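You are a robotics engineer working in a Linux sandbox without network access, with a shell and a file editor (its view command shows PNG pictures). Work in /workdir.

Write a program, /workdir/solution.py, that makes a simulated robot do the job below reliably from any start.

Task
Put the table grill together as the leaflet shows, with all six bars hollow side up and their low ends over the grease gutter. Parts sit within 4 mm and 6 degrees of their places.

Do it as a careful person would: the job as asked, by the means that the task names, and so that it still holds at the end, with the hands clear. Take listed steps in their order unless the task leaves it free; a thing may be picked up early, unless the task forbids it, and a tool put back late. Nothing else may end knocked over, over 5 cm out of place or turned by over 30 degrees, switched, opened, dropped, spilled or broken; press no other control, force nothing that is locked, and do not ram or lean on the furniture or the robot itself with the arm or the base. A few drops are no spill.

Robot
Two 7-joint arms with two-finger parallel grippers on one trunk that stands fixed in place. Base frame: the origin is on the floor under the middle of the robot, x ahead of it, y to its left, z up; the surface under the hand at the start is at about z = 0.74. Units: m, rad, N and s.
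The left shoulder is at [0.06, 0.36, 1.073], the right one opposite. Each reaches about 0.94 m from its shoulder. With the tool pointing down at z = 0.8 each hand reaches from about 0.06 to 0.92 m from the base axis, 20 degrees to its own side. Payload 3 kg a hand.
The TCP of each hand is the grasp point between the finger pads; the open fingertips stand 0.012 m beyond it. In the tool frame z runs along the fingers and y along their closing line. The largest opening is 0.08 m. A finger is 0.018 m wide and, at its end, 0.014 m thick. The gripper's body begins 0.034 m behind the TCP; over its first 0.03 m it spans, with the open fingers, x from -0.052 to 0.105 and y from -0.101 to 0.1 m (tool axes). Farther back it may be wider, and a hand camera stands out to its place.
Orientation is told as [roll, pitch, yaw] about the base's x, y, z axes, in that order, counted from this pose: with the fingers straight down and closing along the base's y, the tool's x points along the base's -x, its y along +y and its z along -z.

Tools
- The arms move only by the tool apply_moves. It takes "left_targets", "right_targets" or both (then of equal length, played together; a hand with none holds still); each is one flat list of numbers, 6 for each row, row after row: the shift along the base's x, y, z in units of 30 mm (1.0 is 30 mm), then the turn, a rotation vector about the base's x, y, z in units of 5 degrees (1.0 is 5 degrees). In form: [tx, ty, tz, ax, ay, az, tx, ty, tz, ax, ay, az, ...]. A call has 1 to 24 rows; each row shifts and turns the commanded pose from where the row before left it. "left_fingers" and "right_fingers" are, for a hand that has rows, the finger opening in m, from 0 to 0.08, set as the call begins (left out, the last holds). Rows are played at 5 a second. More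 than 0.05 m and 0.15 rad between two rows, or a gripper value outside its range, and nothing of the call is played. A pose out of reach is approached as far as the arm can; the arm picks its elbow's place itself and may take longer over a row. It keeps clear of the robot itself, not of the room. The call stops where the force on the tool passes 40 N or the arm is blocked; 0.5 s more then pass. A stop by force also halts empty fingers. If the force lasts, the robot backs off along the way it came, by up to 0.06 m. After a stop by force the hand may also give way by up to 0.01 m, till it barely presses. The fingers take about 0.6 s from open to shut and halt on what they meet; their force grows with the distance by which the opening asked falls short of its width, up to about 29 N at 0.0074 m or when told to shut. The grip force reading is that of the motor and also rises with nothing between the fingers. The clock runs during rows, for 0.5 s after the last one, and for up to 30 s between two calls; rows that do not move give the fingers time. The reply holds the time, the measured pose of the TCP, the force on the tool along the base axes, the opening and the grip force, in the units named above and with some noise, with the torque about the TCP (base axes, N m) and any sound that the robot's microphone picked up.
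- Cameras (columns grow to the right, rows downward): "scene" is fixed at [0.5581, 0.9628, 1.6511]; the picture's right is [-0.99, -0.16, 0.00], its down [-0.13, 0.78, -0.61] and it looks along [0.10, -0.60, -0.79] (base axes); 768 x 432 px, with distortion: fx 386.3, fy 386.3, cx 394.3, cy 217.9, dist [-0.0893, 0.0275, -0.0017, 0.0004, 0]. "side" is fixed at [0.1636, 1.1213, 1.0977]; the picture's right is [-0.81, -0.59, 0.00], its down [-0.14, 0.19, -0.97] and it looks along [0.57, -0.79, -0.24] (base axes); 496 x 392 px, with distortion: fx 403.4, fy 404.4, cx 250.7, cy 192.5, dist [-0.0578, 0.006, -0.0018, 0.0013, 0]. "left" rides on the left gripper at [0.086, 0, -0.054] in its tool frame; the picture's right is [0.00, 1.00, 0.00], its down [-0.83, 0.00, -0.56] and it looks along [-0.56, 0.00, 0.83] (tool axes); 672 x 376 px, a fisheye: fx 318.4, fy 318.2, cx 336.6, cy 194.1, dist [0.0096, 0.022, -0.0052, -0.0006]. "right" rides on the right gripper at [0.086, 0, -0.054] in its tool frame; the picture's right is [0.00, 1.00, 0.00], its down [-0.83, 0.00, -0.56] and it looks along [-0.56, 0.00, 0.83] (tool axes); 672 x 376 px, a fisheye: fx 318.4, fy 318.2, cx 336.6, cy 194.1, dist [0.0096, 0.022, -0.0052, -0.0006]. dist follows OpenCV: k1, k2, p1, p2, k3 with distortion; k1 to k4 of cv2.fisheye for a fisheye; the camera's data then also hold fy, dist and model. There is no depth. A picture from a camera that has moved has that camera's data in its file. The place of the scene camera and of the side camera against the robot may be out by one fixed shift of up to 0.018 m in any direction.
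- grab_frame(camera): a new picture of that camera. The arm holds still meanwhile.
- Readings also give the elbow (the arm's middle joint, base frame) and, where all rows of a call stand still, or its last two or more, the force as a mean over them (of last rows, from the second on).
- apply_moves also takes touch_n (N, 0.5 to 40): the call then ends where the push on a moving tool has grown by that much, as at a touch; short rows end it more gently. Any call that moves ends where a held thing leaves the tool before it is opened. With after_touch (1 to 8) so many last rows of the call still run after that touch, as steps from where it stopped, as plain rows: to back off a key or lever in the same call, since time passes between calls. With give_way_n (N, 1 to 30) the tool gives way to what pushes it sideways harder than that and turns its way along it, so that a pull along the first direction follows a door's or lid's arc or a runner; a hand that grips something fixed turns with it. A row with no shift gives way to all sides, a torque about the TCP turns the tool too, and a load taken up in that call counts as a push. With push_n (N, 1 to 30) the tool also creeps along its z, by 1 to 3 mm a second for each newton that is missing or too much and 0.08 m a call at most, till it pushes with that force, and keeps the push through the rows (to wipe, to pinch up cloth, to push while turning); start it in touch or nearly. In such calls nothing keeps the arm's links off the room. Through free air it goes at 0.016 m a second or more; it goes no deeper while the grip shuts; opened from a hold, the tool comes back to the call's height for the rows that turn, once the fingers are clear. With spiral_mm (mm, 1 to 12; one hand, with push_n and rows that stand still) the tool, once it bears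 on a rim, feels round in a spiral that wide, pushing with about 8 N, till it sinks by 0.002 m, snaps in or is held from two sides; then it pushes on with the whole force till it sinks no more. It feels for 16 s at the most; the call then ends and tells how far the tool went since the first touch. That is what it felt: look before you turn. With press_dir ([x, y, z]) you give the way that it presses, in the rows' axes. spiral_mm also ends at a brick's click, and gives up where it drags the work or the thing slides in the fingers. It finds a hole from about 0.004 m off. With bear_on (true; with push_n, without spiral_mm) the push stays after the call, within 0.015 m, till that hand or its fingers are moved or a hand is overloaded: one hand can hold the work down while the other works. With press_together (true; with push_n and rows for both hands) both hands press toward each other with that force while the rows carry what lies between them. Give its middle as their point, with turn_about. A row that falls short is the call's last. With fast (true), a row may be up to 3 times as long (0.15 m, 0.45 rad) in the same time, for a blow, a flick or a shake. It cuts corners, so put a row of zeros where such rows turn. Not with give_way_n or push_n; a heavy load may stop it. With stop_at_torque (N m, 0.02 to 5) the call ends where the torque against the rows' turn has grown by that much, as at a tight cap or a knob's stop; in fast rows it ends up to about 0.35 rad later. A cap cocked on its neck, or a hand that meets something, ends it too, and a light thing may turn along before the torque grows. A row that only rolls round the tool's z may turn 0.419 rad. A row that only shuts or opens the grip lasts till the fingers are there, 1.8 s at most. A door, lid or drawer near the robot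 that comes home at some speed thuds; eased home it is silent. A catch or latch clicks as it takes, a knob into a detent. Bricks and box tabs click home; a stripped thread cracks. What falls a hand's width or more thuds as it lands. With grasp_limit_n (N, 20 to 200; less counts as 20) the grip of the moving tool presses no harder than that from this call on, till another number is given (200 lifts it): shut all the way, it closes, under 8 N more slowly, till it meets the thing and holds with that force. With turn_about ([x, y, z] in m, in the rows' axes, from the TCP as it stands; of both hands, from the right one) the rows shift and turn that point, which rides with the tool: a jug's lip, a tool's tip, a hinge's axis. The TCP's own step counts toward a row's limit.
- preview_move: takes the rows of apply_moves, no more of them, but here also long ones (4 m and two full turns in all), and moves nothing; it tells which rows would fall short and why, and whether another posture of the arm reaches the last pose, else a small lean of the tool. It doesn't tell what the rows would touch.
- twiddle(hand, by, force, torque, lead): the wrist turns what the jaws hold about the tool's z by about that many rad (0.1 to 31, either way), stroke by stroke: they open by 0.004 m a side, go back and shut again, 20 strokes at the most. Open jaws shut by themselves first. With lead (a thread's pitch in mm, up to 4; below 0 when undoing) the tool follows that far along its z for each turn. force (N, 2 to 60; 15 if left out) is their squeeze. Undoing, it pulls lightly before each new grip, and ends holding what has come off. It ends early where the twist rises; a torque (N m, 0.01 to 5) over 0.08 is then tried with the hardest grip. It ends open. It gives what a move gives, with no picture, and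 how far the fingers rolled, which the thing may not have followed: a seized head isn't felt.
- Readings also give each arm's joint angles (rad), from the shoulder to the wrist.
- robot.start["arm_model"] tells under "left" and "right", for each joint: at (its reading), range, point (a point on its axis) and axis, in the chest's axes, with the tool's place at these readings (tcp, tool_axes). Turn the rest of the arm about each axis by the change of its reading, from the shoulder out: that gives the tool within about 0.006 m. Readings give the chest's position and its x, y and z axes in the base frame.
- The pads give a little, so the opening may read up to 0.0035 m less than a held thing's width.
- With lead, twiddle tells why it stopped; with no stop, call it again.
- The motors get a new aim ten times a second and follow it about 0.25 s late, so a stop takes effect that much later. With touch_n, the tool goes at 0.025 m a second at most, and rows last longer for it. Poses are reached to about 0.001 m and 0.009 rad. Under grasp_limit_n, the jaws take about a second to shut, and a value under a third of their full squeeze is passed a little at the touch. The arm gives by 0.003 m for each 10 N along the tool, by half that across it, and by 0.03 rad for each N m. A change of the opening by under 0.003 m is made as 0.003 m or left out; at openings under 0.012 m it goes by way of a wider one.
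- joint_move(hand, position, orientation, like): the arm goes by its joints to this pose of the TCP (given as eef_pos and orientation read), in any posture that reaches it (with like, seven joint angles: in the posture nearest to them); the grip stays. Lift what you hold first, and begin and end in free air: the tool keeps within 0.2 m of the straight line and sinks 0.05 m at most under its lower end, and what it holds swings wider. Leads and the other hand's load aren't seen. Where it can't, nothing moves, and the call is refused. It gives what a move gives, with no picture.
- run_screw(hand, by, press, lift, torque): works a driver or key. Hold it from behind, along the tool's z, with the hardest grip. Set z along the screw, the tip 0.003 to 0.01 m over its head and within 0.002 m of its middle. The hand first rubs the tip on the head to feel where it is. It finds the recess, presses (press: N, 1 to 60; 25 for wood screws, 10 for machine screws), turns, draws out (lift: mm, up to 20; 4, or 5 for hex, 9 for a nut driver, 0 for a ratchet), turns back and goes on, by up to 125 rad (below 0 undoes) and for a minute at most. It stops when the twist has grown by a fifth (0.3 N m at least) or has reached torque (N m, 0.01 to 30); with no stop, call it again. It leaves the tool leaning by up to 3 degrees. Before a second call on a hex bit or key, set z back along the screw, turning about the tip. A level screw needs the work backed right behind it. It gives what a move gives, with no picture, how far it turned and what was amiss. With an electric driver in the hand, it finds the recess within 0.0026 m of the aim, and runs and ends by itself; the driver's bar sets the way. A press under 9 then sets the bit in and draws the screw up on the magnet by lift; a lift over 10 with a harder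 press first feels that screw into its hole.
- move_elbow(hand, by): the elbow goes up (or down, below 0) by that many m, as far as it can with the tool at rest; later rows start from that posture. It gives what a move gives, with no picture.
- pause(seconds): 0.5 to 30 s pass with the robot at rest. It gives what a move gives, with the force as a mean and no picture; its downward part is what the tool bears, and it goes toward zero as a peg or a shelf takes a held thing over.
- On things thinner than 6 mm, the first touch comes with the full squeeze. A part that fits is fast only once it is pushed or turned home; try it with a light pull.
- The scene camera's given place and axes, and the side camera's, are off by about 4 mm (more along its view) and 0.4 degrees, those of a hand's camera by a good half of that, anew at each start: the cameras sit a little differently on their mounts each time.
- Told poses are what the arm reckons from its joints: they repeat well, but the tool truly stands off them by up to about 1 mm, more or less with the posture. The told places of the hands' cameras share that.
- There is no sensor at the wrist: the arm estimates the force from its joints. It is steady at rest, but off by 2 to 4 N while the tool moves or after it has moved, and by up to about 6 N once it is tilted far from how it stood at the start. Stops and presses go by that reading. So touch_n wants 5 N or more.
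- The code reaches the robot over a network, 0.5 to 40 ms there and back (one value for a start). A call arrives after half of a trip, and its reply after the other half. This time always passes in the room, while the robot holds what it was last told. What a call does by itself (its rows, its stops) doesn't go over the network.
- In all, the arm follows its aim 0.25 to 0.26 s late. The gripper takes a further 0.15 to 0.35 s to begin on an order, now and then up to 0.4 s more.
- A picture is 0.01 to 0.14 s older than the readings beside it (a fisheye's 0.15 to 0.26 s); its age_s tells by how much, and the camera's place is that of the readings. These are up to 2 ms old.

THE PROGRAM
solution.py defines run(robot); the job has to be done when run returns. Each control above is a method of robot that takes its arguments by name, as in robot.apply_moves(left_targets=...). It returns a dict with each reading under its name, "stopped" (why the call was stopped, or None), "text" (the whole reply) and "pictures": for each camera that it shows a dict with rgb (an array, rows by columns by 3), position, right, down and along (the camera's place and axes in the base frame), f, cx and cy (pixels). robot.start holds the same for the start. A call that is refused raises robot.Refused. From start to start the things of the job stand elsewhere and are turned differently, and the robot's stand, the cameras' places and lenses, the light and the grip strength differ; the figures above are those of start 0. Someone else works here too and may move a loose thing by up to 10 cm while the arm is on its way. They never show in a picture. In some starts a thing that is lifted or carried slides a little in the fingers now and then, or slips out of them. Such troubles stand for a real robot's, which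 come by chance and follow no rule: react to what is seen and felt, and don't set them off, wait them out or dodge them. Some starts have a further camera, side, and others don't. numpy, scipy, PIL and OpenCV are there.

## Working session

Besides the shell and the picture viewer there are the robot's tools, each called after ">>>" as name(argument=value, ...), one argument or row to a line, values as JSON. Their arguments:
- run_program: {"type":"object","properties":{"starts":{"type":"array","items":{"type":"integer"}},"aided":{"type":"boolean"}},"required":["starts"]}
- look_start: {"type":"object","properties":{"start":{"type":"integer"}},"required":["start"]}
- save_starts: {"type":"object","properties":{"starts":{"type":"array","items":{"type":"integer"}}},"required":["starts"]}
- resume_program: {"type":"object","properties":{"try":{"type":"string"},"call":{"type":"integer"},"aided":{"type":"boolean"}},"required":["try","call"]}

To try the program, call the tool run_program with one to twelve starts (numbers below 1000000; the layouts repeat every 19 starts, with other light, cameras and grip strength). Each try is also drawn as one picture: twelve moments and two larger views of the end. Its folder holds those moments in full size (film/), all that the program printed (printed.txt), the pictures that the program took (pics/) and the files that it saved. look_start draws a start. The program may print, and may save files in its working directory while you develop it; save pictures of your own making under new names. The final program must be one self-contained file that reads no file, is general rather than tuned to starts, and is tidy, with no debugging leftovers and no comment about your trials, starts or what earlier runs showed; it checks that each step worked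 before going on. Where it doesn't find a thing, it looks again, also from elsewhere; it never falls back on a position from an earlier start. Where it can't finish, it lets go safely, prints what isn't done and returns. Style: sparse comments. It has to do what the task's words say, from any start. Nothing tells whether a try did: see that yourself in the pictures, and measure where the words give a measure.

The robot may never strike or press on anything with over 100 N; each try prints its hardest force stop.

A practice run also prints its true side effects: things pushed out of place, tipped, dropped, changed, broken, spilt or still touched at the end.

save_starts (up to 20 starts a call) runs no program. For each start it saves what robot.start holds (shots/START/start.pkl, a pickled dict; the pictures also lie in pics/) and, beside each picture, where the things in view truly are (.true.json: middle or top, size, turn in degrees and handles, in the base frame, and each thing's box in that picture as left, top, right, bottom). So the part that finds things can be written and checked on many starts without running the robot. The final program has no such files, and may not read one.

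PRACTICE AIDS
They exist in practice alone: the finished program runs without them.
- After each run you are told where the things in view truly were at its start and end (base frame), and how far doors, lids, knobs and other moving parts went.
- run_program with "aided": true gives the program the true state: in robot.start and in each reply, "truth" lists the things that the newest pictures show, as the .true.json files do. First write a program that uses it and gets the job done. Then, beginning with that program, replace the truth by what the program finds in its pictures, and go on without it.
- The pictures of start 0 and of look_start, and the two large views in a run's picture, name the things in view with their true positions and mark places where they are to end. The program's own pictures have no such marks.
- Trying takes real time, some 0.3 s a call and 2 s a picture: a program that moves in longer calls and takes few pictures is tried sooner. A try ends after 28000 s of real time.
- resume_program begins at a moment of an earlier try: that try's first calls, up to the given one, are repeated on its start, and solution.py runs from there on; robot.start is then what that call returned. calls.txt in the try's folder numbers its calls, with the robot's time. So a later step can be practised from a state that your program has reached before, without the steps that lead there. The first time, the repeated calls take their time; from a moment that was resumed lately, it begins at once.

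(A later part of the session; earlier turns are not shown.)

>>> run_program(
  starts=[153,154,156,157,159,160,162,164],
  aided=true,
)

```text
start 153: the program ran to its end; ended at 315 s after 144 calls; force stops 0; side effects: none; picture: runs/061_start153/film.png
truly, at the start (base frame, m): table brazier middle [0.752, 0.23, 0.789], turned -174.0 degrees; coal pan middle [0.796, 0.633, 0.754], turned -105.0 degrees; grease gutter middle [0.732, 0.046, 0.75], turned -179.0 degrees; notched rail middle [0.737, 0.452, 0.771], turned 1.0 degrees; notched rail middle [0.738, 0.402, 0.771], turned 1.0 degrees; grill bar middle [0.83, -0.066, 0.769], turned -88.0 degrees; grill bar middle [0.831, -0.106, 0.769], turned -88.0 degrees; grill bar middle [0.832, -0.146, 0.769], turned -88.0 degrees; grill bar middle [0.833, -0.186, 0.769], turned -88.0 degrees; grill bar middle [0.834, -0.226, 0.769], turned -88.0 degrees; grill bar middle [0.836, -0.266, 0.769], turned -88.0 degrees; slotted block middle [0.737, 0.427, 0.752], turned -89.0 degrees; notched block middle [0.833, -0.166, 0.754], turned -88.0 degrees
truly, at the end (base frame, m): table brazier middle [0.677, 0.155, 0.789], turned -174.0 degrees; coal pan middle [0.679, 0.138, 0.778], turned -174.0 degrees; grease gutter middle [0.65, -0.146, 0.75], turned 89.0 degrees; notched rail middle [0.673, 0.197, 0.823], turned 6.0 degrees; notched rail middle [0.686, 0.078, 0.831], turned 6.0 degrees; grill bar middle [0.83, -0.066, 0.769], turned -88.0 degrees; grill bar middle [0.831, -0.106, 0.769], turned -88.0 degrees; grill bar middle [0.832, -0.146, 0.769], turned -88.0 degrees; grill bar middle [0.833, -0.186, 0.769], turned -88.0 degrees; grill bar middle [0.834, -0.226, 0.769],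 turned -88.0 degrees; grill bar middle [0.836, -0.266, 0.769], turned -88.0 degrees
dropped 1 h83 y-13
Trying again: the rail has left the fingers.
Stopping: enough.
Not in place: 1 x gutter, 6 x bar
real 347 cpu 48

start 154: the program ran to its end; ended at 425 s after 192 calls; force stops 0; side effects: none; picture: runs/061_start154/film.png
truly, at the start (base frame, m): table brazier middle [0.748, 0.165, 0.789], turned -93.0 degrees; coal pan middle [0.729, 0.659, 0.754], turned 50.0 degrees; grease gutter middle [0.603, -0.017, 0.75], turned 88.0 degrees; notched rail middle [0.811, 0.451, 0.771], turned 11.0 degrees; notched rail middle [0.82, 0.402, 0.771], turned 11.0 degrees; grill bar middle [0.765, -0.034, 0.769], turned -88.0 degrees; grill bar middle [0.766, -0.074, 0.769], turned -88.0 degrees; grill bar middle [0.768, -0.114, 0.769], turned -88.0 degrees; grill bar middle [0.769, -0.154, 0.769], turned -88.0 degrees; grill bar middle [0.77, -0.194, 0.769], turned -88.0 degrees; grill bar middle [0.771, -0.234, 0.769], turned -88.0 degrees; slotted block middle [0.816, 0.426, 0.752], turned -79.0 degrees
truly, at the end (base frame, m): table brazier middle [0.708, 0.198, 0.789], turned -94.0 degrees; coal pan middle [0.727, 0.198, 0.778], turned -93.0 degrees; grease gutter middle [0.603, -0.017, 0.75], turned 88.0 degrees; notched rail middle [0.785, 0.193, 0.831], turned -94.0 degrees; notched rail middle [0.666, 0.201, 0.823], turned -94.0 degrees; grill bar middle [0.765, -0.034, 0.769], turned -88.0 degrees; grill bar middle [0.766, -0.074, 0.769], turned -88.0 degrees; grill bar middle [0.768, -0.114, 0.769], turned -88.0 degrees; grill bar middle [0.769, -0.154, 0.769], turned -88.0 degrees; grill bar middle [0.77, -0.194, 0.769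], turned -88.0 degrees; grill bar middle [0.771, -0.234, 0.769], turned -88.0 degrees
dropped 2 h70 y11
Trying again: the rail has left the fingers.
Stopping: enough.
Not in place: 1 x gutter, 6 x bar
real 438 cpu 62

start 156: the program ran to its end; ended at 418 s after 183 calls; force stops 0; side effects: none; picture: runs/061_start156/film.png
truly, at the start (base frame, m): table brazier middle [0.778, 0.216, 0.789], turned -87.0 degrees; coal pan middle [0.781, 0.685, 0.754], turned 149.0 degrees; grease gutter middle [0.634, 0.341, 0.75], turned -92.0 degrees; notched rail middle [0.779, 0.533, 0.771], turned -1.0 degrees; notched rail middle [0.778, 0.483, 0.771], turned -1.0 degrees; grill bar middle [0.685, -0.012, 0.769], turned -68.0 degrees; grill bar middle [0.701, -0.049, 0.769], turned -68.0 degrees; grill bar middle [0.716, -0.086, 0.769], turned -68.0 degrees; grill bar middle [0.731, -0.123, 0.769], turned -68.0 degrees; grill bar middle [0.746, -0.16, 0.769], turned -68.0 degrees; grill bar middle [0.762, -0.197, 0.769], turned -68.0 degrees; notched block middle [0.723, -0.104, 0.754], turned -68.0 degrees
truly, at the end (base frame, m): table brazier middle [0.778, 0.216, 0.789], turned -87.0 degrees; coal pan middle [0.795, 0.217, 0.778], turned 94.0 degrees; grease gutter middle [0.634, 0.341, 0.75], turned -92.0 degrees; notched rail middle [0.856, 0.22, 0.831], turned -87.0 degrees; notched rail middle [0.736, 0.214, 0.823], turned -87.0 degrees; grill bar middle [0.685, -0.012, 0.769], turned -68.0 degrees; grill bar middle [0.701, -0.049, 0.769], turned -68.0 degrees; grill bar middle [0.716, -0.086, 0.769], turned -68.0 degrees; grill bar middle [0.731, -0.123, 0.769], turned -68.0 degrees; grill bar middle [0.746, -0.16, 0.769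], turned -68.0 degrees; grill bar middle [0.762, -0.197, 0.769], turned -68.0 degrees
dropped 1 h58 y10
Trying again: the rail has left the fingers.
Stopping: enough.
Not in place: 1 x gutter, 6 x bar
real 441 cpu 62

start 157: the program ran to its end; ended at 503 s after 237 calls; force stops 0; side effects: none; picture: runs/061_start157/film.png
truly, at the start (base frame, m): table brazier middle [0.843, 0.012, 0.789], turned -92.0 degrees; coal pan middle [0.84, 0.482, 0.754], turned 8.0 degrees; grease gutter middle [0.638, 0.007, 0.75], turned 84.0 degrees; notched rail middle [0.794, 0.298, 0.771], turned 8.0 degrees; notched rail middle [0.8, 0.249, 0.771], turned 8.0 degrees; grill bar middle [0.786, -0.204, 0.769], turned -89.0 degrees; grill bar middle [0.786, -0.244, 0.769], turned -89.0 degrees; grill bar middle [0.787, -0.284, 0.769], turned -89.0 degrees; grill bar middle [0.788, -0.324, 0.769], turned -89.0 degrees; grill bar middle [0.789, -0.364, 0.769], turned -89.0 degrees; grill bar middle [0.79, -0.404, 0.769], turned -89.0 degrees; notched block middle [0.788, -0.304, 0.754], turned -89.0 degrees; slotted block middle [0.797, 0.273, 0.752], turned -82.0 degrees
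truly, at the end (base frame, m): table brazier middle [0.665, 0.05, 0.789], turned -92.0 degrees; coal pan middle [0.684, 0.05, 0.778], turned -92.0 degrees; grease gutter middle [0.644, -0.254, 0.75], turned 90.0 degrees; notched rail middle [0.804, 0.274, 0.771], turned 8.0 degrees; notched rail middle [0.801, 0.249, 0.771], turned 8.0 degrees; grill bar middle [0.786, -0.204, 0.769], turned -89.0 degrees; grill bar middle [0.786, -0.244, 0.769], turned -89.0 degrees; grill bar middle [0.787, -0.284, 0.769], turned -89.0 degrees; grill bar middle [0.788, -0.324, 0.769], turned -89.0 degrees; grill bar middle [0.789, -0.364, 0.769], turned -89.0 degrees; grill bar middle [0.79, -0.404, 0.769], turned -89.0 degrees
Trying again: the coal pan is no longer where it was.
dropped 2 h82 y-20
Trying again: the rail has left the fingers.
Trying again: the fingers did not get hold of the rail.
Trying again: the fingers did not get hold of the rail.
Trying again: the fingers did not get hold of the rail.
Trying again: the fingers did not get hold of the rail.
Trying again: the fingers did not get hold of the rail.
Trying again: the fingers did not get hold of the rail.
Trying again: the fingers did not get hold of the rail.
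Trying again: the fingers did not get hold of the rail.
Trying again: the fingers did not get hold of the rail.
Trying again: the fingers did not get hold of the rail.
Trying again: the fingers did not get hold of the rail.
Trying again: the fingers did not get hold of the rail.
Trying again: the fingers did not get hold of the rail.
Trying again: the fingers did not get hold of the rail.
Stopping: too many steps went wrong.
Not in place: 2 x rail, 1 x gutter, 6 x bar
real 443 cpu 50

start 159: the program ran to its end; ended at 629 s after 295 calls; force stops 0; side effects: none; picture: runs/061_start159/film.png
truly, at the start (base frame, m): table brazier middle [0.899, 0.104, 0.789], turned -93.0 degrees; coal pan middle [0.833, 0.521, 0.754], turned 164.0 degrees; grease gutter middle [0.684, 0.273, 0.75], turned -99.0 degrees; notched rail middle [0.864, 0.37, 0.771], turned -4.0 degrees; notched rail middle [0.861, 0.32, 0.771], turned -4.0 degrees; grill bar middle [0.773, -0.115, 0.769], turned -98.0 degrees; grill bar middle [0.767, -0.155, 0.769], turned -98.0 degrees; grill bar middle [0.762, -0.194, 0.769], turned -98.0 degrees; grill bar middle [0.756, -0.234, 0.769], turned -98.0 degrees; grill bar middle [0.751, -0.274, 0.769], turned -98.0 degrees; grill bar middle [0.746, -0.313, 0.769], turned -98.0 degrees; notched block middle [0.759, -0.214, 0.754], turned -98.0 degrees
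truly, at the end (base frame, m): table brazier middle [0.722, 0.124, 0.789], turned -93.0 degrees; coal pan middle [0.739, 0.123, 0.778], turned 87.0 degrees; grease gutter middle [0.678, 0.437, 0.75], turned -90.0 degrees; notched rail middle [0.861, 0.336, 0.767], turned -4.0 degrees; notched rail middle [0.86, 0.317, 0.771], turned -4.0 degrees; grill bar middle [0.773, -0.115, 0.769], turned -98.0 degrees; grill bar middle [0.767, -0.155, 0.769], turned -98.0 degrees; grill bar middle [0.762, -0.194, 0.769], turned -98.0 degrees; grill bar middle [0.756, -0.234, 0.769], turned -98.0 degrees; grill bar middle [0.751, -0.274, 0.769], turned -98.0 degrees; grill bar middle [0.746, -0.313, 0.769], turned -98.0 degrees
dropped 2 h81 y-11
Trying again: the rail has left the fingers.
Trying again: the rail is no longer where it was.
Trying again: the rail is no longer where it was.
Trying again: the rail is no longer where it was.
Trying again: the rail is no longer where it was.
Trying again: the rail is no longer where it was.
Trying again: the rail is no longer where it was.
Trying again: the rail is no longer where it was.
Trying again: the rail is no longer where it was.
Trying again: the rail is no longer where it was.
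Trying again: the rail is no longer where it was.
Trying again: the rail is no longer where it was.
Trying again: the rail is no longer where it was.
Trying again: the rail is no longer where it was.
Trying again: the rail is no longer where it was.
Trying again: the rail is no longer where it was.
Stopping: too many steps went wrong.
Not in place: 2 x rail, 1 x gutter, 6 x bar
real 593 cpu 123

start 160: the program ran to its end; ended at 264 s after 123 calls; force stops 0; side effects: none; picture: runs/061_start160/film.png
truly, at the start (base frame, m): table brazier middle [0.781, 0.201, 0.789], turned 0.0 degrees; coal pan middle [0.662, 0.708, 0.754], turned -67.0 degrees; grease gutter middle [0.711, 0.34, 0.75], turned -4.0 degrees; notched rail middle [0.785, 0.512, 0.771], turned 4.0 degrees; notched rail middle [0.788, 0.462, 0.771], turned 4.0 degrees; grill bar middle [0.639, -0.035, 0.769], turned -56.0 degrees; grill bar middle [0.661, -0.068, 0.769], turned -56.0 degrees; grill bar middle [0.683, -0.102, 0.769], turned -56.0 degrees; grill bar middle [0.706, -0.135, 0.769], turned -56.0 degrees; grill bar middle [0.728, -0.168, 0.769], turned -56.0 degrees; grill bar middle [0.75, -0.202, 0.769], turned -56.0 degrees; notched block middle [0.695, -0.118, 0.754], turned -56.0 degrees; slotted block middle [0.786, 0.487, 0.752], turned -86.0 degrees
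truly, at the end (base frame, m): table brazier middle [0.729, 0.145, 0.789], turned -1.0 degrees; coal pan middle [0.729, 0.162, 0.778], turned -1.0 degrees; grease gutter middle [0.711, 0.34, 0.75], turned -4.0 degrees; notched rail middle [0.727, 0.102, 0.823], turned -1.0 degrees; notched rail middle [0.73, 0.222, 0.831], turned 0.0 degrees; grill bar middle [0.639, -0.035, 0.769], turned -56.0 degrees; grill bar middle [0.661, -0.068, 0.769], turned -56.0 degrees; grill bar middle [0.683, -0.102, 0.769], turned -56.0 degrees; grill bar middle [0.706, -0.135, 0.769], turned -56.0 degrees; grill bar middle [0.728, -0.168, 0.769], turned -56.0 degrees; grill bar middle [0.75, -0.202, 0.769], turned -56.0 degrees
dropped 1 h99 y-10
Trying again: the rail has left the fingers.
Stopping: enough.
Not in place: 1 x gutter, 6 x bar
real 301 cpu 44

start 162: the program ran to its end; ended at 410 s after 198 calls; force stops 0; side effects: none; picture: runs/061_start162/film.png
truly, at the start (base frame, m): table brazier middle [0.823, 0.221, 0.789], turned 80.0 degrees; coal pan middle [0.765, 0.692, 0.754], turned 153.0 degrees; grease gutter middle [0.646, 0.213, 0.75], turned -92.0 degrees; notched rail middle [0.751, 0.51, 0.771], turned 3.0 degrees; notched rail middle [0.753, 0.46, 0.771], turned 3.0 degrees; grill bar middle [0.791, -0.05, 0.769], turned -120.0 degrees; grill bar middle [0.771, -0.084, 0.769], turned -120.0 degrees; grill bar middle [0.751, -0.119, 0.769], turned -120.0 degrees; grill bar middle [0.731, -0.154, 0.769], turned -120.0 degrees; grill bar middle [0.711, -0.188, 0.769], turned -120.0 degrees; grill bar middle [0.691, -0.223, 0.769], turned -120.0 degrees; notched block middle [0.741, -0.136, 0.754], turned -120.0 degrees
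truly, at the end (base frame, m): table brazier middle [0.705, 0.207, 0.789], turned 81.0 degrees; coal pan middle [0.688, 0.209, 0.778], turned -99.0 degrees; grease gutter middle [0.603, 0.647, 0.75], turned -90.0 degrees; notched rail middle [0.736, 0.132, 0.82], turned -99.0 degrees; notched rail middle [0.628, 0.22, 0.831], turned -99.0 degrees; grill bar middle [0.791, -0.05, 0.769], turned -120.0 degrees; grill bar middle [0.771, -0.084, 0.769], turned -120.0 degrees; grill bar middle [0.751, -0.119, 0.769], turned -120.0 degrees; grill bar middle [0.731, -0.154, 0.769], turned -120.0 degrees; grill bar middle [0.711, -0.188, 0.769], turned -120.0 degrees; grill bar middle [0.691, -0.223, 0.769], turned -120.0 degrees
dropped 2 h62 y-17
Trying again: the rail has left the fingers.
Stopping: no arm can take a rail to its place.
Not in place: 1 x rail, 1 x gutter, 6 x bar
real 415 cpu 62

start 164: the program ran to its end; ended at 337 s after 152 calls; force stops 0; side effects: none; picture: runs/061_start164/film.png
truly, at the start (base frame, m): table brazier middle [0.803, 0.229, 0.789], turned -93.0 degrees; coal pan middle [0.846, 0.674, 0.754], turned 50.0 degrees; grease gutter middle [0.574, -0.094, 0.75], turned -85.0 degrees; notched rail middle [0.674, 0.48, 0.771], turned 2.0 degrees; notched rail middle [0.675, 0.43, 0.771], turned 2.0 degrees; grill bar middle [0.721, 0.017, 0.769], turned -86.0 degrees; grill bar middle [0.723, -0.023, 0.769], turned -86.0 degrees; grill bar middle [0.726, -0.062, 0.769], turned -86.0 degrees; grill bar middle [0.729, -0.102, 0.769], turned -86.0 degrees; grill bar middle [0.731, -0.142, 0.769], turned -86.0 degrees; grill bar middle [0.734, -0.182, 0.769], turned -86.0 degrees; notched block middle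 [0.727, -0.082, 0.754], turned -86.0 degrees; slotted block middle [0.674, 0.455, 0.752], turned -88.0 degrees
truly, at the end (base frame, m): table brazier middle [0.605, 0.193, 0.789], turned -93.0 degrees; coal pan middle [0.622, 0.192, 0.778], turned 88.0 degrees; grease gutter middle [0.574, -0.094, 0.75], turned -85.0 degrees; notched rail middle [0.683, 0.19, 0.831], turned -93.0 degrees; notched rail middle [0.563, 0.196, 0.823], turned -93.0 degrees; grill bar middle [0.721, 0.017, 0.769], turned -86.0 degrees; grill bar middle [0.723, -0.023, 0.769], turned -86.0 degrees; grill bar middle [0.726, -0.062, 0.769], turned -86.0 degrees; grill bar middle [0.729, -0.102, 0.769], turned -86.0 degrees; grill bar middle [0.731, -0.142, 0.769], turned -86.0 degrees; grill bar middle [0.734, -0.182, 0.769], turned -86.0 degrees; slotted block middle [0.674, 0.455, 0.752], turned -88.0 degrees
dropped 1 h99 y-19
Trying again: the rail has left the fingers.
Stopping: enough.
Not in place: 1 x gutter, 6 x bar
real 366 cpu 38
```

```bash
cd /workdir/runs && for s in 153 154 156 160 164 162; do echo "== $s"; grep -E "^(hand_over|draw_out|find rail c|!!|pick left rail|put_back|drag)|stopped|text" 061_start$s/trace.txt | cut -c1-170 | sed -e 's/ q \[.*//' ; done; for s in 157 159; do echo "== $s"; awk '/^find rail call/{f=1} f' 061_start$s/trace.txt | grep -v "^     fit.* m 0\." | cut -c1-150 | sed -e 's/ q \[.*//' | head -42; done
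```

```text
== 153
drag left [-35. -81.  57.] [180.   0.   0.] [673.6 133.2 739.6] [   0.    -0.  -174.5] call 49 t 177 cpu 35
pick left rail [ 0. -0. 30.] [180.  -0.   0.] berth(brazier 1 [  0. -60.  62.] [0. 0. 0.]) call 83 t 240 cpu 40
pick left rail [ 0. -0. 30.] [180.  -0.   0.] berth(brazier 0 [ 0. 60. 70.] [0. 0. 0.]) call 104 t 280 cpu 41
find rail call 116 t 297 cpu 42
pick left rail [ 0. -0. 30.] [180.  -0.   0.] berth(brazier 0 [ 0. 60. 70.] [0. 0. 0.]) call 122 t 308 cpu 46
== 154
drag left [-35. -81.  57.] [  0. 180.   0.] [725.7 205.2 739.8] [ -0.   -0.  -92.8] call 30 t 112 cpu 26
pick left rail [-0.  0. 30.] [  0. 180.   0.] berth(brazier 0 [ 0. 60. 70.] [0. 0. 0.]) call 65 t 182 cpu 30
find rail call 77 t 202 cpu 30
pick left rail [21.9  0.  30.8] [  0. 170.   0.] berth(brazier 1 [  0. -60.  62.] [0. 0. 0.]) call 87 t 221 cpu 37
draw_out rail left [-0.  0. 18.] [ 46.6 173.9   0. ] [-7.8 44.3  0. ] [0. 0. 0.] call 108 t 266 cpu 42
       stopped 114 stopped in row 5 (left hand): the force on the tool changed by as much as was asked; the commanded pose now lies on the row's line, as far along as the
       stopped 115 stopped in row 2 (left hand): the force on the tool changed by as much as was asked; the commanded pose now lies on the row's line, as far along as the
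find rail call 118 t 283 cpu 42
draw_out rail left [-0.  0. 18.] [ 46.6 173.9   0. ] [-6.  29.4  0. ] [0. 0. 0.] call 124 t 296 cpu 48
       stopped 130 stopped in row 5 (left hand): the force on the tool changed by as much as was asked; the commanded pose now lies on the row's line, as far along as the
       stopped 131 stopped in row 2 (left hand): the force on the tool changed by as much as was asked; the commanded pose now lies on the row's line, as far along as the
find rail call 134 t 313 cpu 49
draw_out rail left [-0.  0. 18.] [ 46.6 173.9   0. ] [-22.   11.8   0. ] [0. 0. 0.] call 140 t 326 cpu 55
       stopped 146 stopped in row 5 (left hand): the force on the tool changed by as much as was asked; the commanded pose now lies on the row's line, as far along as the
       stopped 147 stopped in row 2 (left hand): the force on the tool changed by as much as was asked; the commanded pose now lies on the row's line, as far along as the
find rail call 150 t 342 cpu 56
pick left rail [-36.   0.  12.] [  0. 180.   0.] None call 156 t 353 cpu 60
hand_over rail right [ 36. -11.   3.] [ -0.  127.3 127.3] [ 680.    0. 1000.] [-45.   0.   0.] call 165 t 366 cpu 61
hand_over rail left [-0.  9.  3.] [   0.   127.3 -127.3] [ 680.    0. 1000.] [0. 0. 0.] call 172 t 388 cpu 61
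== 156
pick left rail [ 0. -0. 30.] [180.  -0.   0.] berth(brazier 1 [  0. -60.  62.] [  0.   0. 180.]) call 50 t 154 cpu 28
pick left rail [ 4.1  0.  31.3] [  -0. -160.   -0.] berth(brazier 0 [ 0. 60. 70.] [  0.   0. 180.]) call 71 t 194 cpu 29
find rail call 83 t 214 cpu 30
draw_out rail left [-0.   5.6 19.9] [-119.3 -119.3  -15.7] [-21.1  59.6   0. ] [0. 0. 0.] call 94 t 235 cpu 38
       stopped 100 stopped in row 5 (left hand): the force on the tool changed by as much as was asked; the commanded pose now lies on the row's line, as far along as the
       stopped 101 stopped in row 2 (left hand): the force on the tool changed by as much as was asked; the commanded pose now lies on the row's line, as far along as the
find rail call 104 t 254 cpu 39
draw_out rail left [-0.  0. 18.] [ 46.6 173.9   0. ] [-40.8  44.3   0. ] [0. 0. 0.] call 110 t 269 cpu 45
       stopped 116 stopped in row 5 (left hand): the force on the tool changed by as much as was asked; the commanded pose now lies on the row's line, as far along as the
       stopped 117 stopped in row 2 (left hand): the force on the tool changed by as much as was asked; the commanded pose now lies on the row's line, as far along as the
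find rail call 120 t 286 cpu 46
draw_out rail left [-0.  0. 18.] [ 46.6 173.9   0. ] [-1.1 15.   0. ] [0. 0. 0.] call 126 t 302 cpu 54
       stopped 132 stopped in row 5 (left hand): the force on the tool changed by as much as was asked; the commanded pose now lies on the row's line, as far along as the
       stopped 133 stopped in row 2 (left hand): the force on the tool changed by as much as was asked; the commanded pose now lies on the row's line, as far along as the
find rail call 136 t 318 cpu 54
pick left rail [-36.   0.  12.] [  0. 180.   0.] None call 142 t 330 cpu 60
hand_over rail right [ 36. -11.   3.] [ -0.  127.3 127.3] [ 680.    0. 1000.] [-45.   0.   0.] call 151 t 342 cpu 60
hand_over rail left [-16.1  10.3   3. ] [89.  15.7 15.7] [ 680.    0. 1000.] [0. 0. 0.] call 159 t 366 cpu 60
== 160
drag left [-35. -81.  57.] [  0. 180.   0.] [722.1 159.1 740.5] [-0.  -0.  -0.3] call 29 t 118 cpu 29
pick left rail [ 0. -0. 30.] [180.  -0.   0.] berth(brazier 0 [ 0. 60. 70.] [  0.   0. 180.]) call 62 t 188 cpu 35
pick left rail [ 0. -0. 30.] [180.  -0.   0.] berth(brazier 1 [  0. -60.  62.] [  0.   0. 180.]) call 83 t 224 cpu 36
find rail call 95 t 245 cpu 37
pick left rail [ 0. -0. 30.] [180.  -0.   0.] berth(brazier 1 [  0. -60.  62.] [  0.   0. 180.]) call 101 t 259 cpu 43
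== 164
drag left [ 35. -81.  57.] [  0. 180.   0.] [621.7 187.3 740.6] [ -0.   -0.  -92.8] call 30 t 116 cpu 26
pick left rail [ 0. -0. 30.] [180.  -0.   0.] berth(brazier 0 [ 0. 60. 70.] [  0.   0. 180.]) call 71 t 195 cpu 29
pick left rail [ 0. -0. 30.] [180.  -0.   0.] berth(brazier 1 [  0. -60.  62.] [  0.   0. 180.]) call 92 t 235 cpu 30
find rail call 104 t 255 cpu 31
pick left rail [-36.   0.  12.] [  0. 180.   0.] None call 116 t 277 cpu 37
hand_over rail right [ 36. -11.   3.] [ -0.  127.3 127.3] [ 680.    0. 1000.] [-45.   0.   0.] call 125 t 290 cpu 37
hand_over rail left [-0.  9.  3.] [   0.   127.3 -127.3] [ 680.    0. 1000.] [0. 0. 0.] call 132 t 315 cpu 37
== 162
drag left [ 0. 81. 72.] [180.   0.   0.] [685.3 204.6 739.6] [ 0.  -0.  80.4] call 48 t 155 cpu 32
pick left rail [-0.  0. 30.] [  0. 180.   0.] berth(brazier 1 [  0. -60.  62.] [  0.   0. 180.]) call 81 t 217 cpu 35
find rail call 93 t 237 cpu 36
pick left rail [-0.  0. 30.] [  0. 180.   0.] berth(brazier 0 [ 0. 60. 70.] [  0.   0. 180.]) call 101 t 252 cpu 40
pick left rail [-24.   0.  30.] [180.  -0.   0.] berth(brazier 1 [  0. -60.  62.] [0. 0. 0.]) call 122 t 290 cpu 42
find rail call 145 t 329 cpu 43
== 157
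find rail call 108 t 281 cpu 40
       play 109 left ok None miss [-0.   0.6 -0.3] [ 0.  -0.1 -0.3] F [ 0.2 -0.4 -1.1] w 80.0
       play 111 left ok None miss [ 0.1  0.6 -0.1] [-0.1  0.1  0.3] F [ 1.5 -0.8 -0.2] w 80.0
     fit rail+ v [35] d [ 9.5 -2.1  0.2] [0.  0.  1.3] sup 0.55 n 164 m 1.03
     fit rail+ v [35] d [-9.5  2.1  0.2] [-0.  -0.   1.3] sup 0.55 n 164 m 1.04
     fit rail+ v [35] d [-0.3 -3.8  0.2] [ 0.  -0.   1.6] sup 0.68 n 156 m 1.28
     fit rail+ v [35] d [0.3 3.8 0.2] [-0.   0.   1.6] sup 0.68 n 156 m 1.28
     fit rail+ v [35] d [-9.7  3.1  0.1] [ 0.   0.  -1.4] sup 0.65 n 154 m 1.23
     fit rail+ v [35] d [ 9.8 -3.2  0.1] [-0.   0.  -1.4] sup 0.63 n 154 m 1.15
     fit rail+ v [35] d [-1.8 -5.7  0.1] [0.  0.  1.7] sup 0.65 n 133 m 1.29
     fit rail+ v [35] d [1.8 5.7 0.1] [ 0.  -0.   1.7] sup 0.65 n 133 m 1.29
     fit rail+ v [34] d [-1.5  3.1 -0. ] [-0.   0.  -1.6] sup 0.62 n 117 m 1.18
     fit rail+ v [34] d [ 1.5 -3.1 -0. ] [ 0.  -0.  -1.6] sup 0.62 n 117 m 1.18
     fit rail+ v [35] d [-1.8 -7.6  0.1] [0.  0.  1.8] sup 0.57 n 105 m 1.20
     fit rail+ v [35] d [1.8 7.6 0.1] [-0.  -0.   1.8] sup 0.56 n 105 m 1.18
     fit rail+ v [34] d [ 4.   6.3 -0.1] [0.  0.  0.1] sup 0.57 n 204 m 1.03
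     fit rail+ v [34] d [-4.  -6.3 -0.1] [-0.  -0.   0.1] sup 0.57 n 204 m 1.03
     fit rail+ v [35] d [-3.7  8.4 -0.1] [-0.  -0.   0.2] sup 0.63 n 110 m 1.09
     fit rail+ v [35] d [ 3.7 -8.4 -0.1] [0.  0.  0.2] sup 0.63 n 110 m 1.11
       play 113 left ok None miss [-0.2 -0.1  0.4] [-0.1  0.1  0.3] F [ 0.  -0.7  0. ] w 80.0
       play 115 left ok None miss [0.1 0.4 0.9] [ 0.   0.1 -0.2] F [-0.1 -1.1  0.4] w 80.0
arrange  call 116 t 292 cpu 42
pick left rail [-0.  0. 30.] [  0. 180.   0.] berth(brazier 1 [  0. -60.  62.] [0. 0. 0.]) call 116 t 294 cpu 44
       play 117 left ok None miss [-0.2  0.2 -0.2] [ 0.3  0.2 -0.2] F [ 0.9  0.2 -0.1] w 17.9
     fit rail stand+ v [38] d [ 0.7  0.2 -0.8] [-0.  -0.  -0.1] sup 0.89 n 300 m 1.72
       play 120 left ok 7.0 miss [0.  0.3 0.2] [ 0.1 -0.  -0.2] F [ 1.  -0.8  0.2] w 17.9
     fit rail stand+ v [39] d [-0.4  0.3 -0.5] [-0. -0. -0.] sup 0.91 n 181 m 1.70
     fit rail v [38, 39] d [-0.1 -0.   0.6] [-0.  -0.1  0. ] sup 0.99 n 290 m 1.87
       stopped 123 stopped in row 2 (left hand): the force on the tool changed by as much as was asked; the commanded pose now lies on the row's line,
       play 123 left STOP 7.0 miss [ -0.3  -0.3 -24. ] [ 0.1  0.1 -0.2] F [ 0.8 -1.2  1. ] w 17.9
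       stopped 124 stopped in row 2 (left hand): the force on the tool changed by as much as was asked; the commanded pose now lies on the row's line,
       play 124 left STOP 7.0 miss [ -0.1  -0.6 -24. ] [ 0.1  0.1 -0.3] F [ 0.7 -1.   1. ] w 17.9
!! Trouble the fingers did not get hold of the rail
pick left rail [ 0. -0. 30.] [180.  -0.   0.] berth(brazier 1 [  0. -60.  62.] [  0.   0. 180.]) call 124 t 303 cpu 44
       play 126 left ok None miss [ 0.4 -0.6  0.3] [-0.2 -0.1  0.4] F [ 0.9 -2.3  0.5] w 17.9
     fit rail stand+ v [40] d [-1.2  0.3 -1.1] [0.  0.  0.2] sup 0.95 n 316 m 1.88
       play 129 left ok 7.0 miss [-0.1 -0.9 -0.4] [-0.2 -0.1  0.1] F [-0.1  0.2  1.1] w 17.9
     fit rail stand+ v [41] d [ 0.4 -0.2 -0.5] [ 0.   0.  -0.1] sup 0.90 n 183 m 1.76
     fit rail v [40, 41] d [0.4 0.  0.2] [ 0.1 -0.   0. ] sup 0.99 n 302 m 1.95
       stopped 132 stopped in row 3 (left hand): the force on the tool changed by as much as was asked; the commanded pose now lies on the row's line,
       play 132 left STOP 7.0 miss [ -0.   -0.9 -23.9] [-0.3 -0.1 -0. ] F [ 1.3 -0.1  0.2] w 17.9
       stopped 133 stopped in row 2 (left hand): the force on the tool changed by as much as was asked; the commanded pose now lies on the row's line,
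== 159
find rail call 94 t 231 cpu 33
       play 95 left ok None miss [0.2 0.4 0.3] [-0.2  0.2  0.1] F [-0.4 -0.5 -0.6] w 79.5
       play 97 left ok None miss [0.7 0.2 1.1] [-0.2  0.2  0.1] F [-0.4  0.2 -1.3] w 79.5
     fit rail+ v [29] d [ 3.6  6.8 -0.3] [0.  0.  0.1] sup 0.62 n 197 m 1.16
     fit rail+ v [29] d [-3.6 -6.8 -0.3] [-0.  -0.   0.1] sup 0.62 n 197 m 1.16
     fit rail+ v [30] d [-2.1  1.2 -0. ] [ 0.  -0.   1.1] sup 0.66 n 49 m 1.04
     fit rail+ v [30] d [ 2.1 -1.2 -0. ] [-0.   0.   1.1] sup 0.66 n 49 m 1.04
       play 99 left ok None miss [0.1 0.6 0.1] [ 0.1 -0.   0. ] F [-0.5  1.5 -1.8] w 79.5
       play 101 left ok None miss [ 0.5  0.3 -0.4] [0.1 0.2 0.1] F [-1.   0.6 -2.1] w 79.5
       play 103 left ok None miss [-0.7  0.3 -0.2] [ 0.1  0.1 -0.2] F [-0.3 -0.3 -0.9] w 79.5
       play 105 left ok None miss [ 0.1  0.5 -0.1] [ 0.  -0.1 -0.1] F [-0.5  0.1 -0.7] w 79.5
       play 107 left ok None miss [ 0.2 -0.1  1.2] [ 0.   0.  -0.1] F [-1.3  0.1 -1.8] w 79.5
       play 110 right ok None miss [-0.5  1.   0.7] [-0.   0.   0.1] F [ 0.   0.6 -0.5] w 80.0
       play 112 right ok None miss [-0.8  0.9 -0. ] [ 0.1 -0.   0.3] F [-0.2  1.2  0.9] w 80.0
     fit rail+ v [37] d [ 4.1 -8.3 -0. ] [0.  0.  1.2] sup 0.52 n 177 m 1.10
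     fit rail+ v [37] d [-4.2  8.3 -0. ] [-0.  -0.   1.2] sup 0.52 n 177 m 1.11
       play 115 left ok None miss [-0.3  0.8 -0.1] [-0.  -0.2 -0.4] F [-1.2 -0.6 -2.3] w 79.5
     fit flat+ v [34] d [-2.   4.8 -0.3] [-8.  -0.4 -1.1] sup 0.53 n 205 m 1.03
     fit flat+ v [34] d [-6.2  3.3 -2.4] [ 6.4 -0.   0.1] sup 0.57 n 175 m 1.18
     fit flat+ v [35] d [ 5.  -1.4  6.3] [-3.1 -0.4 -0.6] sup 0.73 n 193 m 1.12
     fit flat+ v [35] d [ 2.3 -2.2  3.7] [ 2.9 -0.2  0.2] sup 0.73 n 212 m 1.26
     fit flat+ v [35] d [ 2.7 -0.8  5.9] [-3.  -0.4 -0.6] sup 0.74 n 193 m 1.11
     fit flat+ v [35] d [ 4.9 -4.4  2.2] [ 2.8 -0.4  0.6] sup 0.73 n 212 m 1.23
     fit flat+ v [35] d [ 2.7 -1.   6.1] [-3.  -0.5 -0.6] sup 0.73 n 192 m 1.14
     fit flat+ v [35] d [  3.8   0.7 -18.3] [12.   0.5 -0.6] sup 0.78 n 212 m 1.38
       play 117 left ok None miss [-1.3  0.7 -0.3] [ 0.1  0.1 -0.2] F [ 0.9  0.7 -2.1] w 79.5
       play 119 left ok None miss [-0.5  0.1 -0.4] [ 0.1  0.1 -0.2] F [ 1.   0.8 -1.9] w 79.5
       play 121 left ok None miss [-0.2 -0.6  0.2] [0.2 0.1 0.3] F [-1.   0.9  0.6] w 79.5
       play 123 left ok None miss [ 0.1  0.5 -0.3] [0.2 0.1 0.2] F [ 0.   0.1 -0.6] w 79.5
       play 125 left ok None miss [ 0.4 -0.2 -0.3] [ 0.  -0.1 -0.1] F [-1.2  0.7 -1.8] w 79.5
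       play 127 left ok None miss [ 0.   0.1 -0.4] [ 0.  -0.1 -0.1] F [ 0.5  0.5 -1.4] w 79.5
       play 130 right ok None miss [-1.   1.1  1. ] [ 0.1 -0.1  0.1] F [0.7 1.  0.6] w 80.0
       play 132 right ok None miss [0.1 0.9 0.4] [0.1 0.2 0.1] F [-0.4  1.1 -0.5] w 80.0
     fit rail+ v [43] d [2.3 2.8 0. ] [-0.   0.  -0.2] sup 0.61 n 198 m 1.00
     fit rail+ v [43] d [-2.3 -2.8  0. ] [ 0.  -0.  -0.2] sup 0.61 n 198 m 1.00
     fit rail+ v [44] d [-1.1  3.  -0. ] [-0.  -0.  -0.1] sup 0.65 n 192 m 1.06
     fit rail+ v [44] d [ 1.2 -3.  -0. ] [ 0.   0.  -0.1] sup 0.64 n 192 m 1.05
     fit rail+ v [44] d [-0.8  2.9 -0. ] [-0.  -0.  -0.1] sup 0.65 n 198 m 1.02
     fit rail+ v [44] d [ 0.4 -2.9 -0. ] [ 0.   0.  -0.1] sup 0.64 n 198 m 1.01
     fit rail+ v [46] d [  1.7 -15.6  -0.1] [-0.   0.   0.3] sup 0.58 n 182 m 1.10
     fit rail+ v [46] d [-1.2 15.6 -0.1] [ 0.  -0.   0.4] sup 0.59 n 182 m 1.14
       play 135 left ok None miss [-0.  -0.1 -0.6] [-0.2  0.  -0.1] F [-1.4 -0.9 -1.6] w 79.5
```

```bash
cd /workdir/runs && for s in 162; do echo "== $s"; awk '/^pick left rail \[-24/{f=1} f' 061_start$s/trace.txt | grep -v "^     fit.* m 0\." | grep -v "play.* ok None" | cut -c1-170 | sed -e 's/ q \[.*//' | head -60; done; awk '/^find rail call 93/{f=1} f' 061_start162/trace.txt | grep -v "^     fit.* m 0\." | grep -v "play.* ok None" | cut -c1-170 | head -24
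```

```text
== 162
pick left rail [-24.   0.  30.] [180.  -0.   0.] berth(brazier 1 [  0. -60.  62.] [0. 0. 0.]) call 122 t 290 cpu 42
     fit rail+ v [39] d [2.8 0.2 0. ] [-0.  -0.   0.2] sup 0.71 n 187 m 1.08
       play 126 left ok 7.0 miss [-0.1 -0.4 -0.4] [0.1 0.1 0.2] F [ 0.8 -0.3  0.5] w 18.1
     fit rail+ v [40] d [-0.3 -0.5  0.6] [ 0.   0.  -0.1] sup 0.91 n 118 m 1.32
       play 129 left ok 7.0 miss [0.2 0.1 0.3] [0.1 0.1 0.1] F [ 1.6 -1.1  0.7] w 18.1
place left rail berth(brazier 1 [  0. -60.  62.] [0. 0. 0.]) call 131 t 304 cpu 42
   truth held 41 rail [-49.    0.3  -0.7] off [-73.   -0.3   9.7] tilt 0 h 43
     fit rail v [41] d [ 0.2 -0.1  0.2] [ 0.2 -0.1 -0.2] sup 0.59 n 57 m 1.00
     fit rail v [41] d [10.4 -0.5  5.7] [-0.7 -2.6 -0.1] sup 0.84 n 49 m 1.35
     fit brazier+ v [41] d [-0.7 -0.   0.4] [-0.  -0.   0.1] sup 0.87 n 354 m 1.78
       play 135 left ok 7.0 miss [ 0.9 -0.4  0.5] [ 0. -0. -0.] F [ 0.8 -0.7 -3.1] w 5.9
   truth held 42 rail [-49.1   0.4  -0.1] off [-73.2  -0.4   9. ] tilt 0 h 42
     fit rail v [42] d [-0.3 -0.1  0.1] [-0.1  0.  -0.1] sup 0.62 n 57 m 1.16
     fit rail v [42] d [11.4 -0.7  6.3] [-1.5 -3.6  0.1] sup 0.84 n 50 m 1.35
     fit brazier+ v [42] d [-0.3  0.4 -0.2] [ 0.  -0.  -0.1] sup 0.87 n 285 m 1.82
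       play 138 left ok 7.0 miss [ 0.2  0.1 -1.6] [-0.  -0.6 -0. ] F [ 1.3 -0.6  0.5] w 5.9
   truth held 43 rail [-49.2   0.6   0.1] off [-73.1  -0.6   8.8] tilt 1 h 45
     fit rail v [43] d [ 0.4 -0.   0.1] [-0.1 -0.   0. ] sup 0.59 n 57 m 1.12
     fit rail v [43] d [ 9.9 -0.9  5.3] [-1.8 -1.9  0. ] sup 0.87 n 50 m 1.42
     fit brazier+ v [43] d [ 0.3 -0.1  0.4] [ 0.  -0.  -0.1] sup 0.72 n 152 m 1.44
let_go left rail berth(brazier 1 [  0. -60.  62.] [0. 0. 0.]) call 139 t 322 cpu 43
inspect left ['rail', 'rail'] call 141 t 325 cpu 43
     fit brazier+ v [44] d [ 0.9  0.2 -1.2] [ 0.  -0.   0.2] sup 0.91 n 551 m 1.86
     fit rail v [44] d [ 0.2 -0.2  0. ] [-0.1 -0.  -0. ] sup 0.94 n 155 m 1.87
     fit brazier+ v [45] d [ 0.  -0.2 -0.6] [ 0.  0. -0.] sup 0.94 n 567 m 1.90
  => error rail 0 [0.6 0.4 0.1] [ 0.1 -0.  -0.2]
find rail call 145 t 329 cpu 43
     fit rail+ v [49] d [-1.7 -1.  -0.1] [ 0.   0.  -0.2] sup 0.62 n 168 m 1.11
     fit rail+ v [49] d [ 1.9  1.  -0.1] [-0.  -0.  -0.2] sup 0.62 n 168 m 1.11
     fit rail+ v [49] d [-2.5 -1.8 -0. ] [-0.  0.  0.] sup 0.63 n 160 m 1.10
     fit rail+ v [49] d [ 2.5  1.8 -0. ] [ 0.  -0.   0.1] sup 0.63 n 160 m 1.10
     fit rail+ v [54] d [-3.6 -6.6  0.1] [ 0.  -0.  -0.2] sup 0.61 n 161 m 1.12
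     fit rail+ v [54] d [3.6 6.6 0.1] [-0.   0.  -0.3] sup 0.61 n 161 m 1.12
     fit flat+ v [49] d [-6.  -2.9  6.5] [ 4.  -0.5 -0.5] sup 0.68 n 189 m 1.23
     fit flat+ v [49] d [-5.9 -1.   4.3] [4.8 0.4 0.3] sup 0.63 n 189 m 1.09
     fit flat+ v [49] d [-3.   3.3 -0.5] [6.5 0.1 0.1] sup 0.61 n 189 m 1.03
     fit flat+ v [49] d [ 0.1 -2.4  0.4] [-5.9 -0.8  0.5] sup 0.61 n 210 m 1.06
     fit flat+ v [49] d [ 3.3 -2.2  5.7] [ 4.2 -0.1 -0.2] sup 0.63 n 189 m 1.07
     fit flat+ v [49] d [-7.9 -6.6 -4.3] [-7.6 -1.8  1.3] sup 0.62 n 210 m 1.09
     fit flat+ v [49] d [ 8.  -1.3  4.7] [4.7 0.1 0.1] sup 0.66 n 189 m 1.17
     fit flat+ v [49] d [-9.4  5.4 -3.1] [6.6 1.3 0.9] sup 0.62 n 194 m 1.01
     fit flat+ v [49] d [-3.  -2.8  6.4] [ 4.1 -0.4 -0.5] sup 0.68 n 189 m 1.21
     fit flat+ v [49] d [-3.6  0.7  2.4] [5.3 0.8 0.5] sup 0.65 n 189 m 1.14
     fit rail+ v [63] d [ 2.  14.5 -0.1] [-0.  -0.  -0.2] sup 0.62 n 192 m 1.02
     fit rail+ v [63] d [ -1.9 -14.5  -0.1] [ 0.   0.  -0.2] sup 0.63 n 192 m 1.02
     fit rail+ v [66] d [-1.5 -0.9 -0. ] [ 0.  -0.   0.2] sup 0.63 n 119 m 1.02
     fit rail+ v [68] d [-1.2 11.3 -0.1] [-0.   0.   0.1] sup 0.74 n 29 m 1.24
     fit rail+ v [68] d [  1.2 -11.3  -0.1] [ 0.  -0.   0.1] sup 0.73 n 29 m 1.22
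arrange  call 197 t 413 cpu 62
arrange  call 197 t 413 cpu 62
finish  call 197 t 413 cpu 62
find rail call 93 t 237 cpu 36 q [-0.2  0.8 -0.   1.5  0.2  0.9 -0.3] [ 0.  -0.5 -0.5  2.5 -0.2  1.1 -0.3]
     fit rail+ v [29] d [-4.8 -4.4 -0.1] [0.  0.  2.6] sup 0.62 n 154 m 1.04
     fit rail+ v [29] d [-7.  -2.2  0.2] [0.  0.  2.2] sup 0.70 n 161 m 1.23
     fit rail+ v [29] d [-0.5  0.9  0.1] [-0.  -0.  -0.6] sup 0.73 n 145 m 1.32
     fit rail+ v [29] d [ 0.5 -0.9  0.1] [ 0.   0.  -0.6] sup 0.74 n 145 m 1.33
     fit rail+ v [29] d [ 4.7  3.  -0.1] [-0.  -0.  -0.2] sup 0.60 n 132 m 1.09
     fit rail+ v [29] d [-4.7 -3.  -0.1] [ 0.   0.  -0.2] sup 0.60 n 132 m 1.09
     fit rail+ v [30] d [-1.7  0.   0.1] [ 0.  -0.   2.3] sup 0.55 n 165 m 1.05
     fit rail+ v [30] d [ 1.7 -0.   0.1] [-0.   0.   2.3] sup 0.55 n 165 m 1.05
     fit rail+ v [29] d [-0.7 -0.6  0.1] [ 0.  -0.   2.3] sup 0.70 n 121 m 1.31
     fit rail+ v [29] d [0.7 0.6 0.1] [-0.   0.   2.3] sup 0.71 n 121 m 1.34
     fit rail+ v [29] d [5.6 2.1 0. ] [ 0.   0.  -0.8] sup 0.65 n 108 m 1.23
     fit rail+ v [29] d [-5.6 -2.1  0. ] [-0.  -0.  -0.8] sup 0.65 n 107 m 1.23
     fit rail+ v [29] d [ 7.5 11.9 -0.2] [-0.   0.   0.2] sup 0.65 n 154 m 1.24
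     fit rail+ v [29] d [ -7.5 -11.9  -0.2] [ 0.  -0.   0.2] sup 0.65 n 154 m 1.24
     fit rail+ v [31] d [ 8.5 -2.1 -0. ] [0.  0.  0.3] sup 0.61 n 164 m 1.16
     fit rail+ v [32] d [-0.8  1.9  0.2] [-0.  -0.   0.2] sup 0.70 n 195 m 1.12
     fit rail+ v [32] d [ 0.8 -1.9  0.2] [0.  0.  0.2] sup 0.70 n 195 m 1.12
arrange  call 101 t 250 cpu 39 q [-0.1  0.5 -0.1  1.6 -0.   1.3 -0.2] [ 0.  -0.5 -0.5  2.5 -0.2  1.1 -0.3]
pick left rail [-0.  0. 30.] [  0. 180.   0.] berth(brazier 0 [ 0. 60. 70.] [  0.   0. 180.]) call 101 t 252 cpu 40 q [-0.1  0.5 -0.1  1.6 -0.   1.3 -0.2] [ 0.  -0.5 -0.5
     fit rail stand+ v [33] d [-0.  -0.2 -0.9] [0. 0. 0.] sup 0.93 n 316 m 1.85
       play 105 left ok 7.0 miss [-0.4  0.3  0.4] [-0.1 -0.1 -0.2] F [ 1.  -0.5  1.5] w 17.8
     fit rail stand+ v [34] d [ 0.1 -0.  -0.5] [ 0. -0. -0.] sup 0.94 n 173 m 1.74
     fit rail v [33, 34] d [0.2 0.1 0.3] [ 0.2 -0.   0. ] sup 0.98 n 300 m 1.88
```

```bash
cd /workdir/runs && cat 054_start331/printed.txt; ls 054_start331 054_start331/pics | head -120 | tr '\n' ' '; grep -h "fit rail+" 0[45]*_start*/trace.txt 060*/trace.txt | awk '{s=$(NF-4); m=$NF; if (s>0.8) print s, m}' | sort -k2 -n | head -20
```

```text
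Trying again: the gutter is no longer where it was.
Trying again: the gutter is no longer where it was.
Trying again: the gutter is no longer where it was.
Trying again: the gutter is no longer where it was.
The grill is put together.
054_start331: calls.txt film film.png pics printed.txt solution.py  054_start331/pics: 000_left.json 000_left.png 000_right.json 000_right.png 000_scene.json 000_scene.png 000_side.json 000_side.png 001_left.json 001_left.png 002_right.json 002_right.png 006_left.json 006_left.png 008_left.json 008_left.png 010_left.json 010_left.png 014_right.json 014_right.png 017_right.json 017_right.png 019_right.json 019_right.png 023_left.json 023_left.png 027_right.json 027_right.png 031_left.json 031_left.png 034_left.json 034_left.png 037_left.json 037_left.png 040_left.json 040_left.png 042_left.json 042_left.png 044_left.json 044_left.png 047_left.json 047_left.png 050_left.json 050_left.png 052_left.json 052_left.png 054_left.json 054_left.png 057_left.json 057_left.png 060_left.json 060_left.png 062_left.json 062_left.png 064_left.json 064_left.png 067_left.json 067_left.png 070_left.json 070_left.png 072_left.json 072_left.png 074_left.json 074_left.png 077_left.json 077_left.png 080_left.json 080_left.png 083_left.json 083_left.png 092_left.json 092_left.png 095_left.json 095_left.png 098_left.json 098_left.png 105_left.json 105_left.png 109_left.json 109_left.png 112_left.json 112_left.png 117_left.json 117_left.png 119_left.json 119_left.png 123_left.json 123_left.png 129_left.json 129_left.png 133_left.json 133_left.png 136_left.json 136_left.png 141_left.json 141_left.png 143_left.json 143_left.png 146_left.json 146_left.png 153_left.json 153_left.png 156_left.json 156_left.png 160_left.json 160_left.png 164_left.json 164_left.png 166_left.json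 166_left.png 170_left.json 0.94 1.21
0.95 1.21
0.94 1.23
0.94 1.24
0.92 1.31
0.92 1.31
0.94 1.31
0.94 1.32
0.93 1.33
0.93 1.33
0.82 1.47
0.83 1.47
0.83 1.47
0.83 1.49
0.91 1.52
0.85 1.53
0.91 1.53
0.85 1.54
0.94 1.63
0.95 1.63
```

```bash
cd /workdir/runs && sed -n 25,85p 054_start331/calls.txt | cut -c1-150; cat ../dev/mont.py; grep -B3 -A3 "fit rail+.*sup 0.9[0-9] n .* m 1.2" 0[45]*_start*/trace.txt 060*/trace.txt | grep -v play | cut -c1-190 | head -30
```

```text
25 63.3 s grab_frame
26 69.1 s apply_moves
27 69.1 s grab_frame
28 75.2 s apply_moves
29 75.2 s grab_frame
30 84.3 s apply_moves
31 84.3 s grab_frame
32 87.3 s apply_moves
33 87.3 s grab_frame
34 89.2 s apply_moves
35 89.2 s grab_frame
36 92.2 s apply_moves
37 92.2 s grab_frame
38 101.7 s apply_moves
39 101.7 s grab_frame
40 104.6 s apply_moves
41 104.6 s grab_frame
42 106.3 s apply_moves
43 106.3 s grab_frame
44 109.0 s apply_moves
45 109.0 s grab_frame
46 117.3 s apply_moves
47 117.3 s grab_frame
48 120.2 s apply_moves
49 120.2 s grab_frame
50 121.9 s apply_moves
51 121.9 s grab_frame
52 124.3 s apply_moves
53 124.3 s grab_frame
54 133.2 s apply_moves
55 133.2 s grab_frame
56 136.1 s apply_moves
57 136.1 s grab_frame
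58 137.8 s apply_moves
59 137.8 s grab_frame
60 140.3 s apply_moves
61 140.3 s grab_frame
62 149.3 s apply_moves
63 149.3 s grab_frame
64 151.8 s apply_moves
65 156.2 s apply_moves
66 156.2 s grab_frame
67 158.6 s apply_moves
68 160.3 s apply_moves
69 163.8 s apply_moves
70 166.0 s apply_moves
71 168.3 s apply_moves
72 171.0 s apply_moves
73 171.0 s grab_frame
74 179.4 s apply_moves
75 179.4 s grab_frame
76 181.0 s apply_moves
77 187.0 s apply_moves
78 187.0 s grab_frame
79 188.2 s apply_moves
80 190.0 s apply_moves
81 191.5 s apply_moves
82 194.4 s apply_moves
83 199.8 s apply_moves
84 199.8 s grab_frame
85 201.2 s apply_moves
import cv2,numpy as np,sys
def mont(files,cols,out,scale=1.0,labels=None):
    ims=[cv2.imread(f) if isinstance(f,str) else f for f in files]
    ims=[cv2.resize(i,None,fx=scale,fy=scale,interpolation=cv2.INTER_AREA if scale<1 else cv2.INTER_CUBIC) for i in ims]
    h=max(i.shape[0] for i in ims);w=max(i.shape[1] for i in ims)
    rows=(len(ims)+cols-1)//cols
    M=np.zeros((rows*h,cols*w,3),np.uint8)
    for k,i in enumerate(ims):
        r,c=divmod(k,cols);M[r*h:r*h+i.shape[0],c*w:c*w+i.shape[1]]=i
        if labels: cv2.putText(M,str(labels[k]),(c*w+5,r*h+20),0,0.6,(0,255,255),2)
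    cv2.imwrite(out,M)
def gam(f,g=0.55):
    i=cv2.imread(f) if isinstance(f,str) else f
    return (255*(i/255.)**g).astype(np.uint8)
060_start155/trace.txt-     fit rail+ v [34] d [-3.7 12.5 -0.3] [0.  0.  0.4] sup 0.66 n 177 m 1.18
060_start155/trace.txt-     fit rail+ v [34] d [  3.8 -12.4  -0.3] [-0.  -0.   0.4] sup 0.65 n 177 m 1.18
060_start155/trace.txt:     fit rail+ v [36] d [-4.3 -4.2  0. ] [0.  0.  0.1] sup 0.95 n 175 m 1.21
060_start155/trace.txt:     fit rail+ v [36] d [-1.   4.2  0.1] [-0. -0.  0.] sup 0.94 n 179 m 1.21
060_start155/trace.txt-arrange  call 119 t 239 cpu 41 q [ 0.   0.7 -0.2  1.3  0.1  1.2 -0.2] [-0.4 -0.4 -0.1  2.5 -0.   1.  -0.5]
060_start155/trace.txt-pick left rail [ 0. -0. 30.] [180.  -0.   0.] berth(brazier 0 [ 0. 60. 70.] [  0.   0. 180.]) call 119 t 240 cpu 43 q [ 0.   0.7 -0.2  1.3  0.1  1.2 -0.2] [-0.4 -0.4 -
--
060_start163/trace.txt-     fit rail+ v [21] d [-1.3 -4.3 -0.1] [ 0.  -0.   0.5] sup 0.40 n 166 m 0.73
060_start163/trace.txt-     fit rail+ v [21] d [ 2.6  4.4 -0.1] [-0.   0.   0.6] sup 0.40 n 168 m 0.69
060_start163/trace.txt:     fit rail+ v [23] d [1.2 6.4 0.2] [-0.  -0.  -0.5] sup 0.94 n 191 m 1.24
060_start163/trace.txt:     fit rail+ v [23] d [-1.1 -6.4  0.2] [ 0.   0.  -0.5] sup 0.94 n 191 m 1.23
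060_start163/trace.txt-arrange  call 68 t 159 cpu 31 q [ 0.1  0.6 -0.1  1.4  0.1  1.4  0. ] [-0.  -0.4 -0.5  2.5 -0.2  1.  -0.3]
060_start163/trace.txt-pick left rail [ 0. -0. 30.] [180.  -0.   0.] berth(brazier 1 [  0. -60.  62.] [  0.   0. 180.]) call 68 t 163 cpu 35 q [ 0.1  0.6 -0.1  1.4  0.1  1.4  0. ] [-0.  -0.4
```

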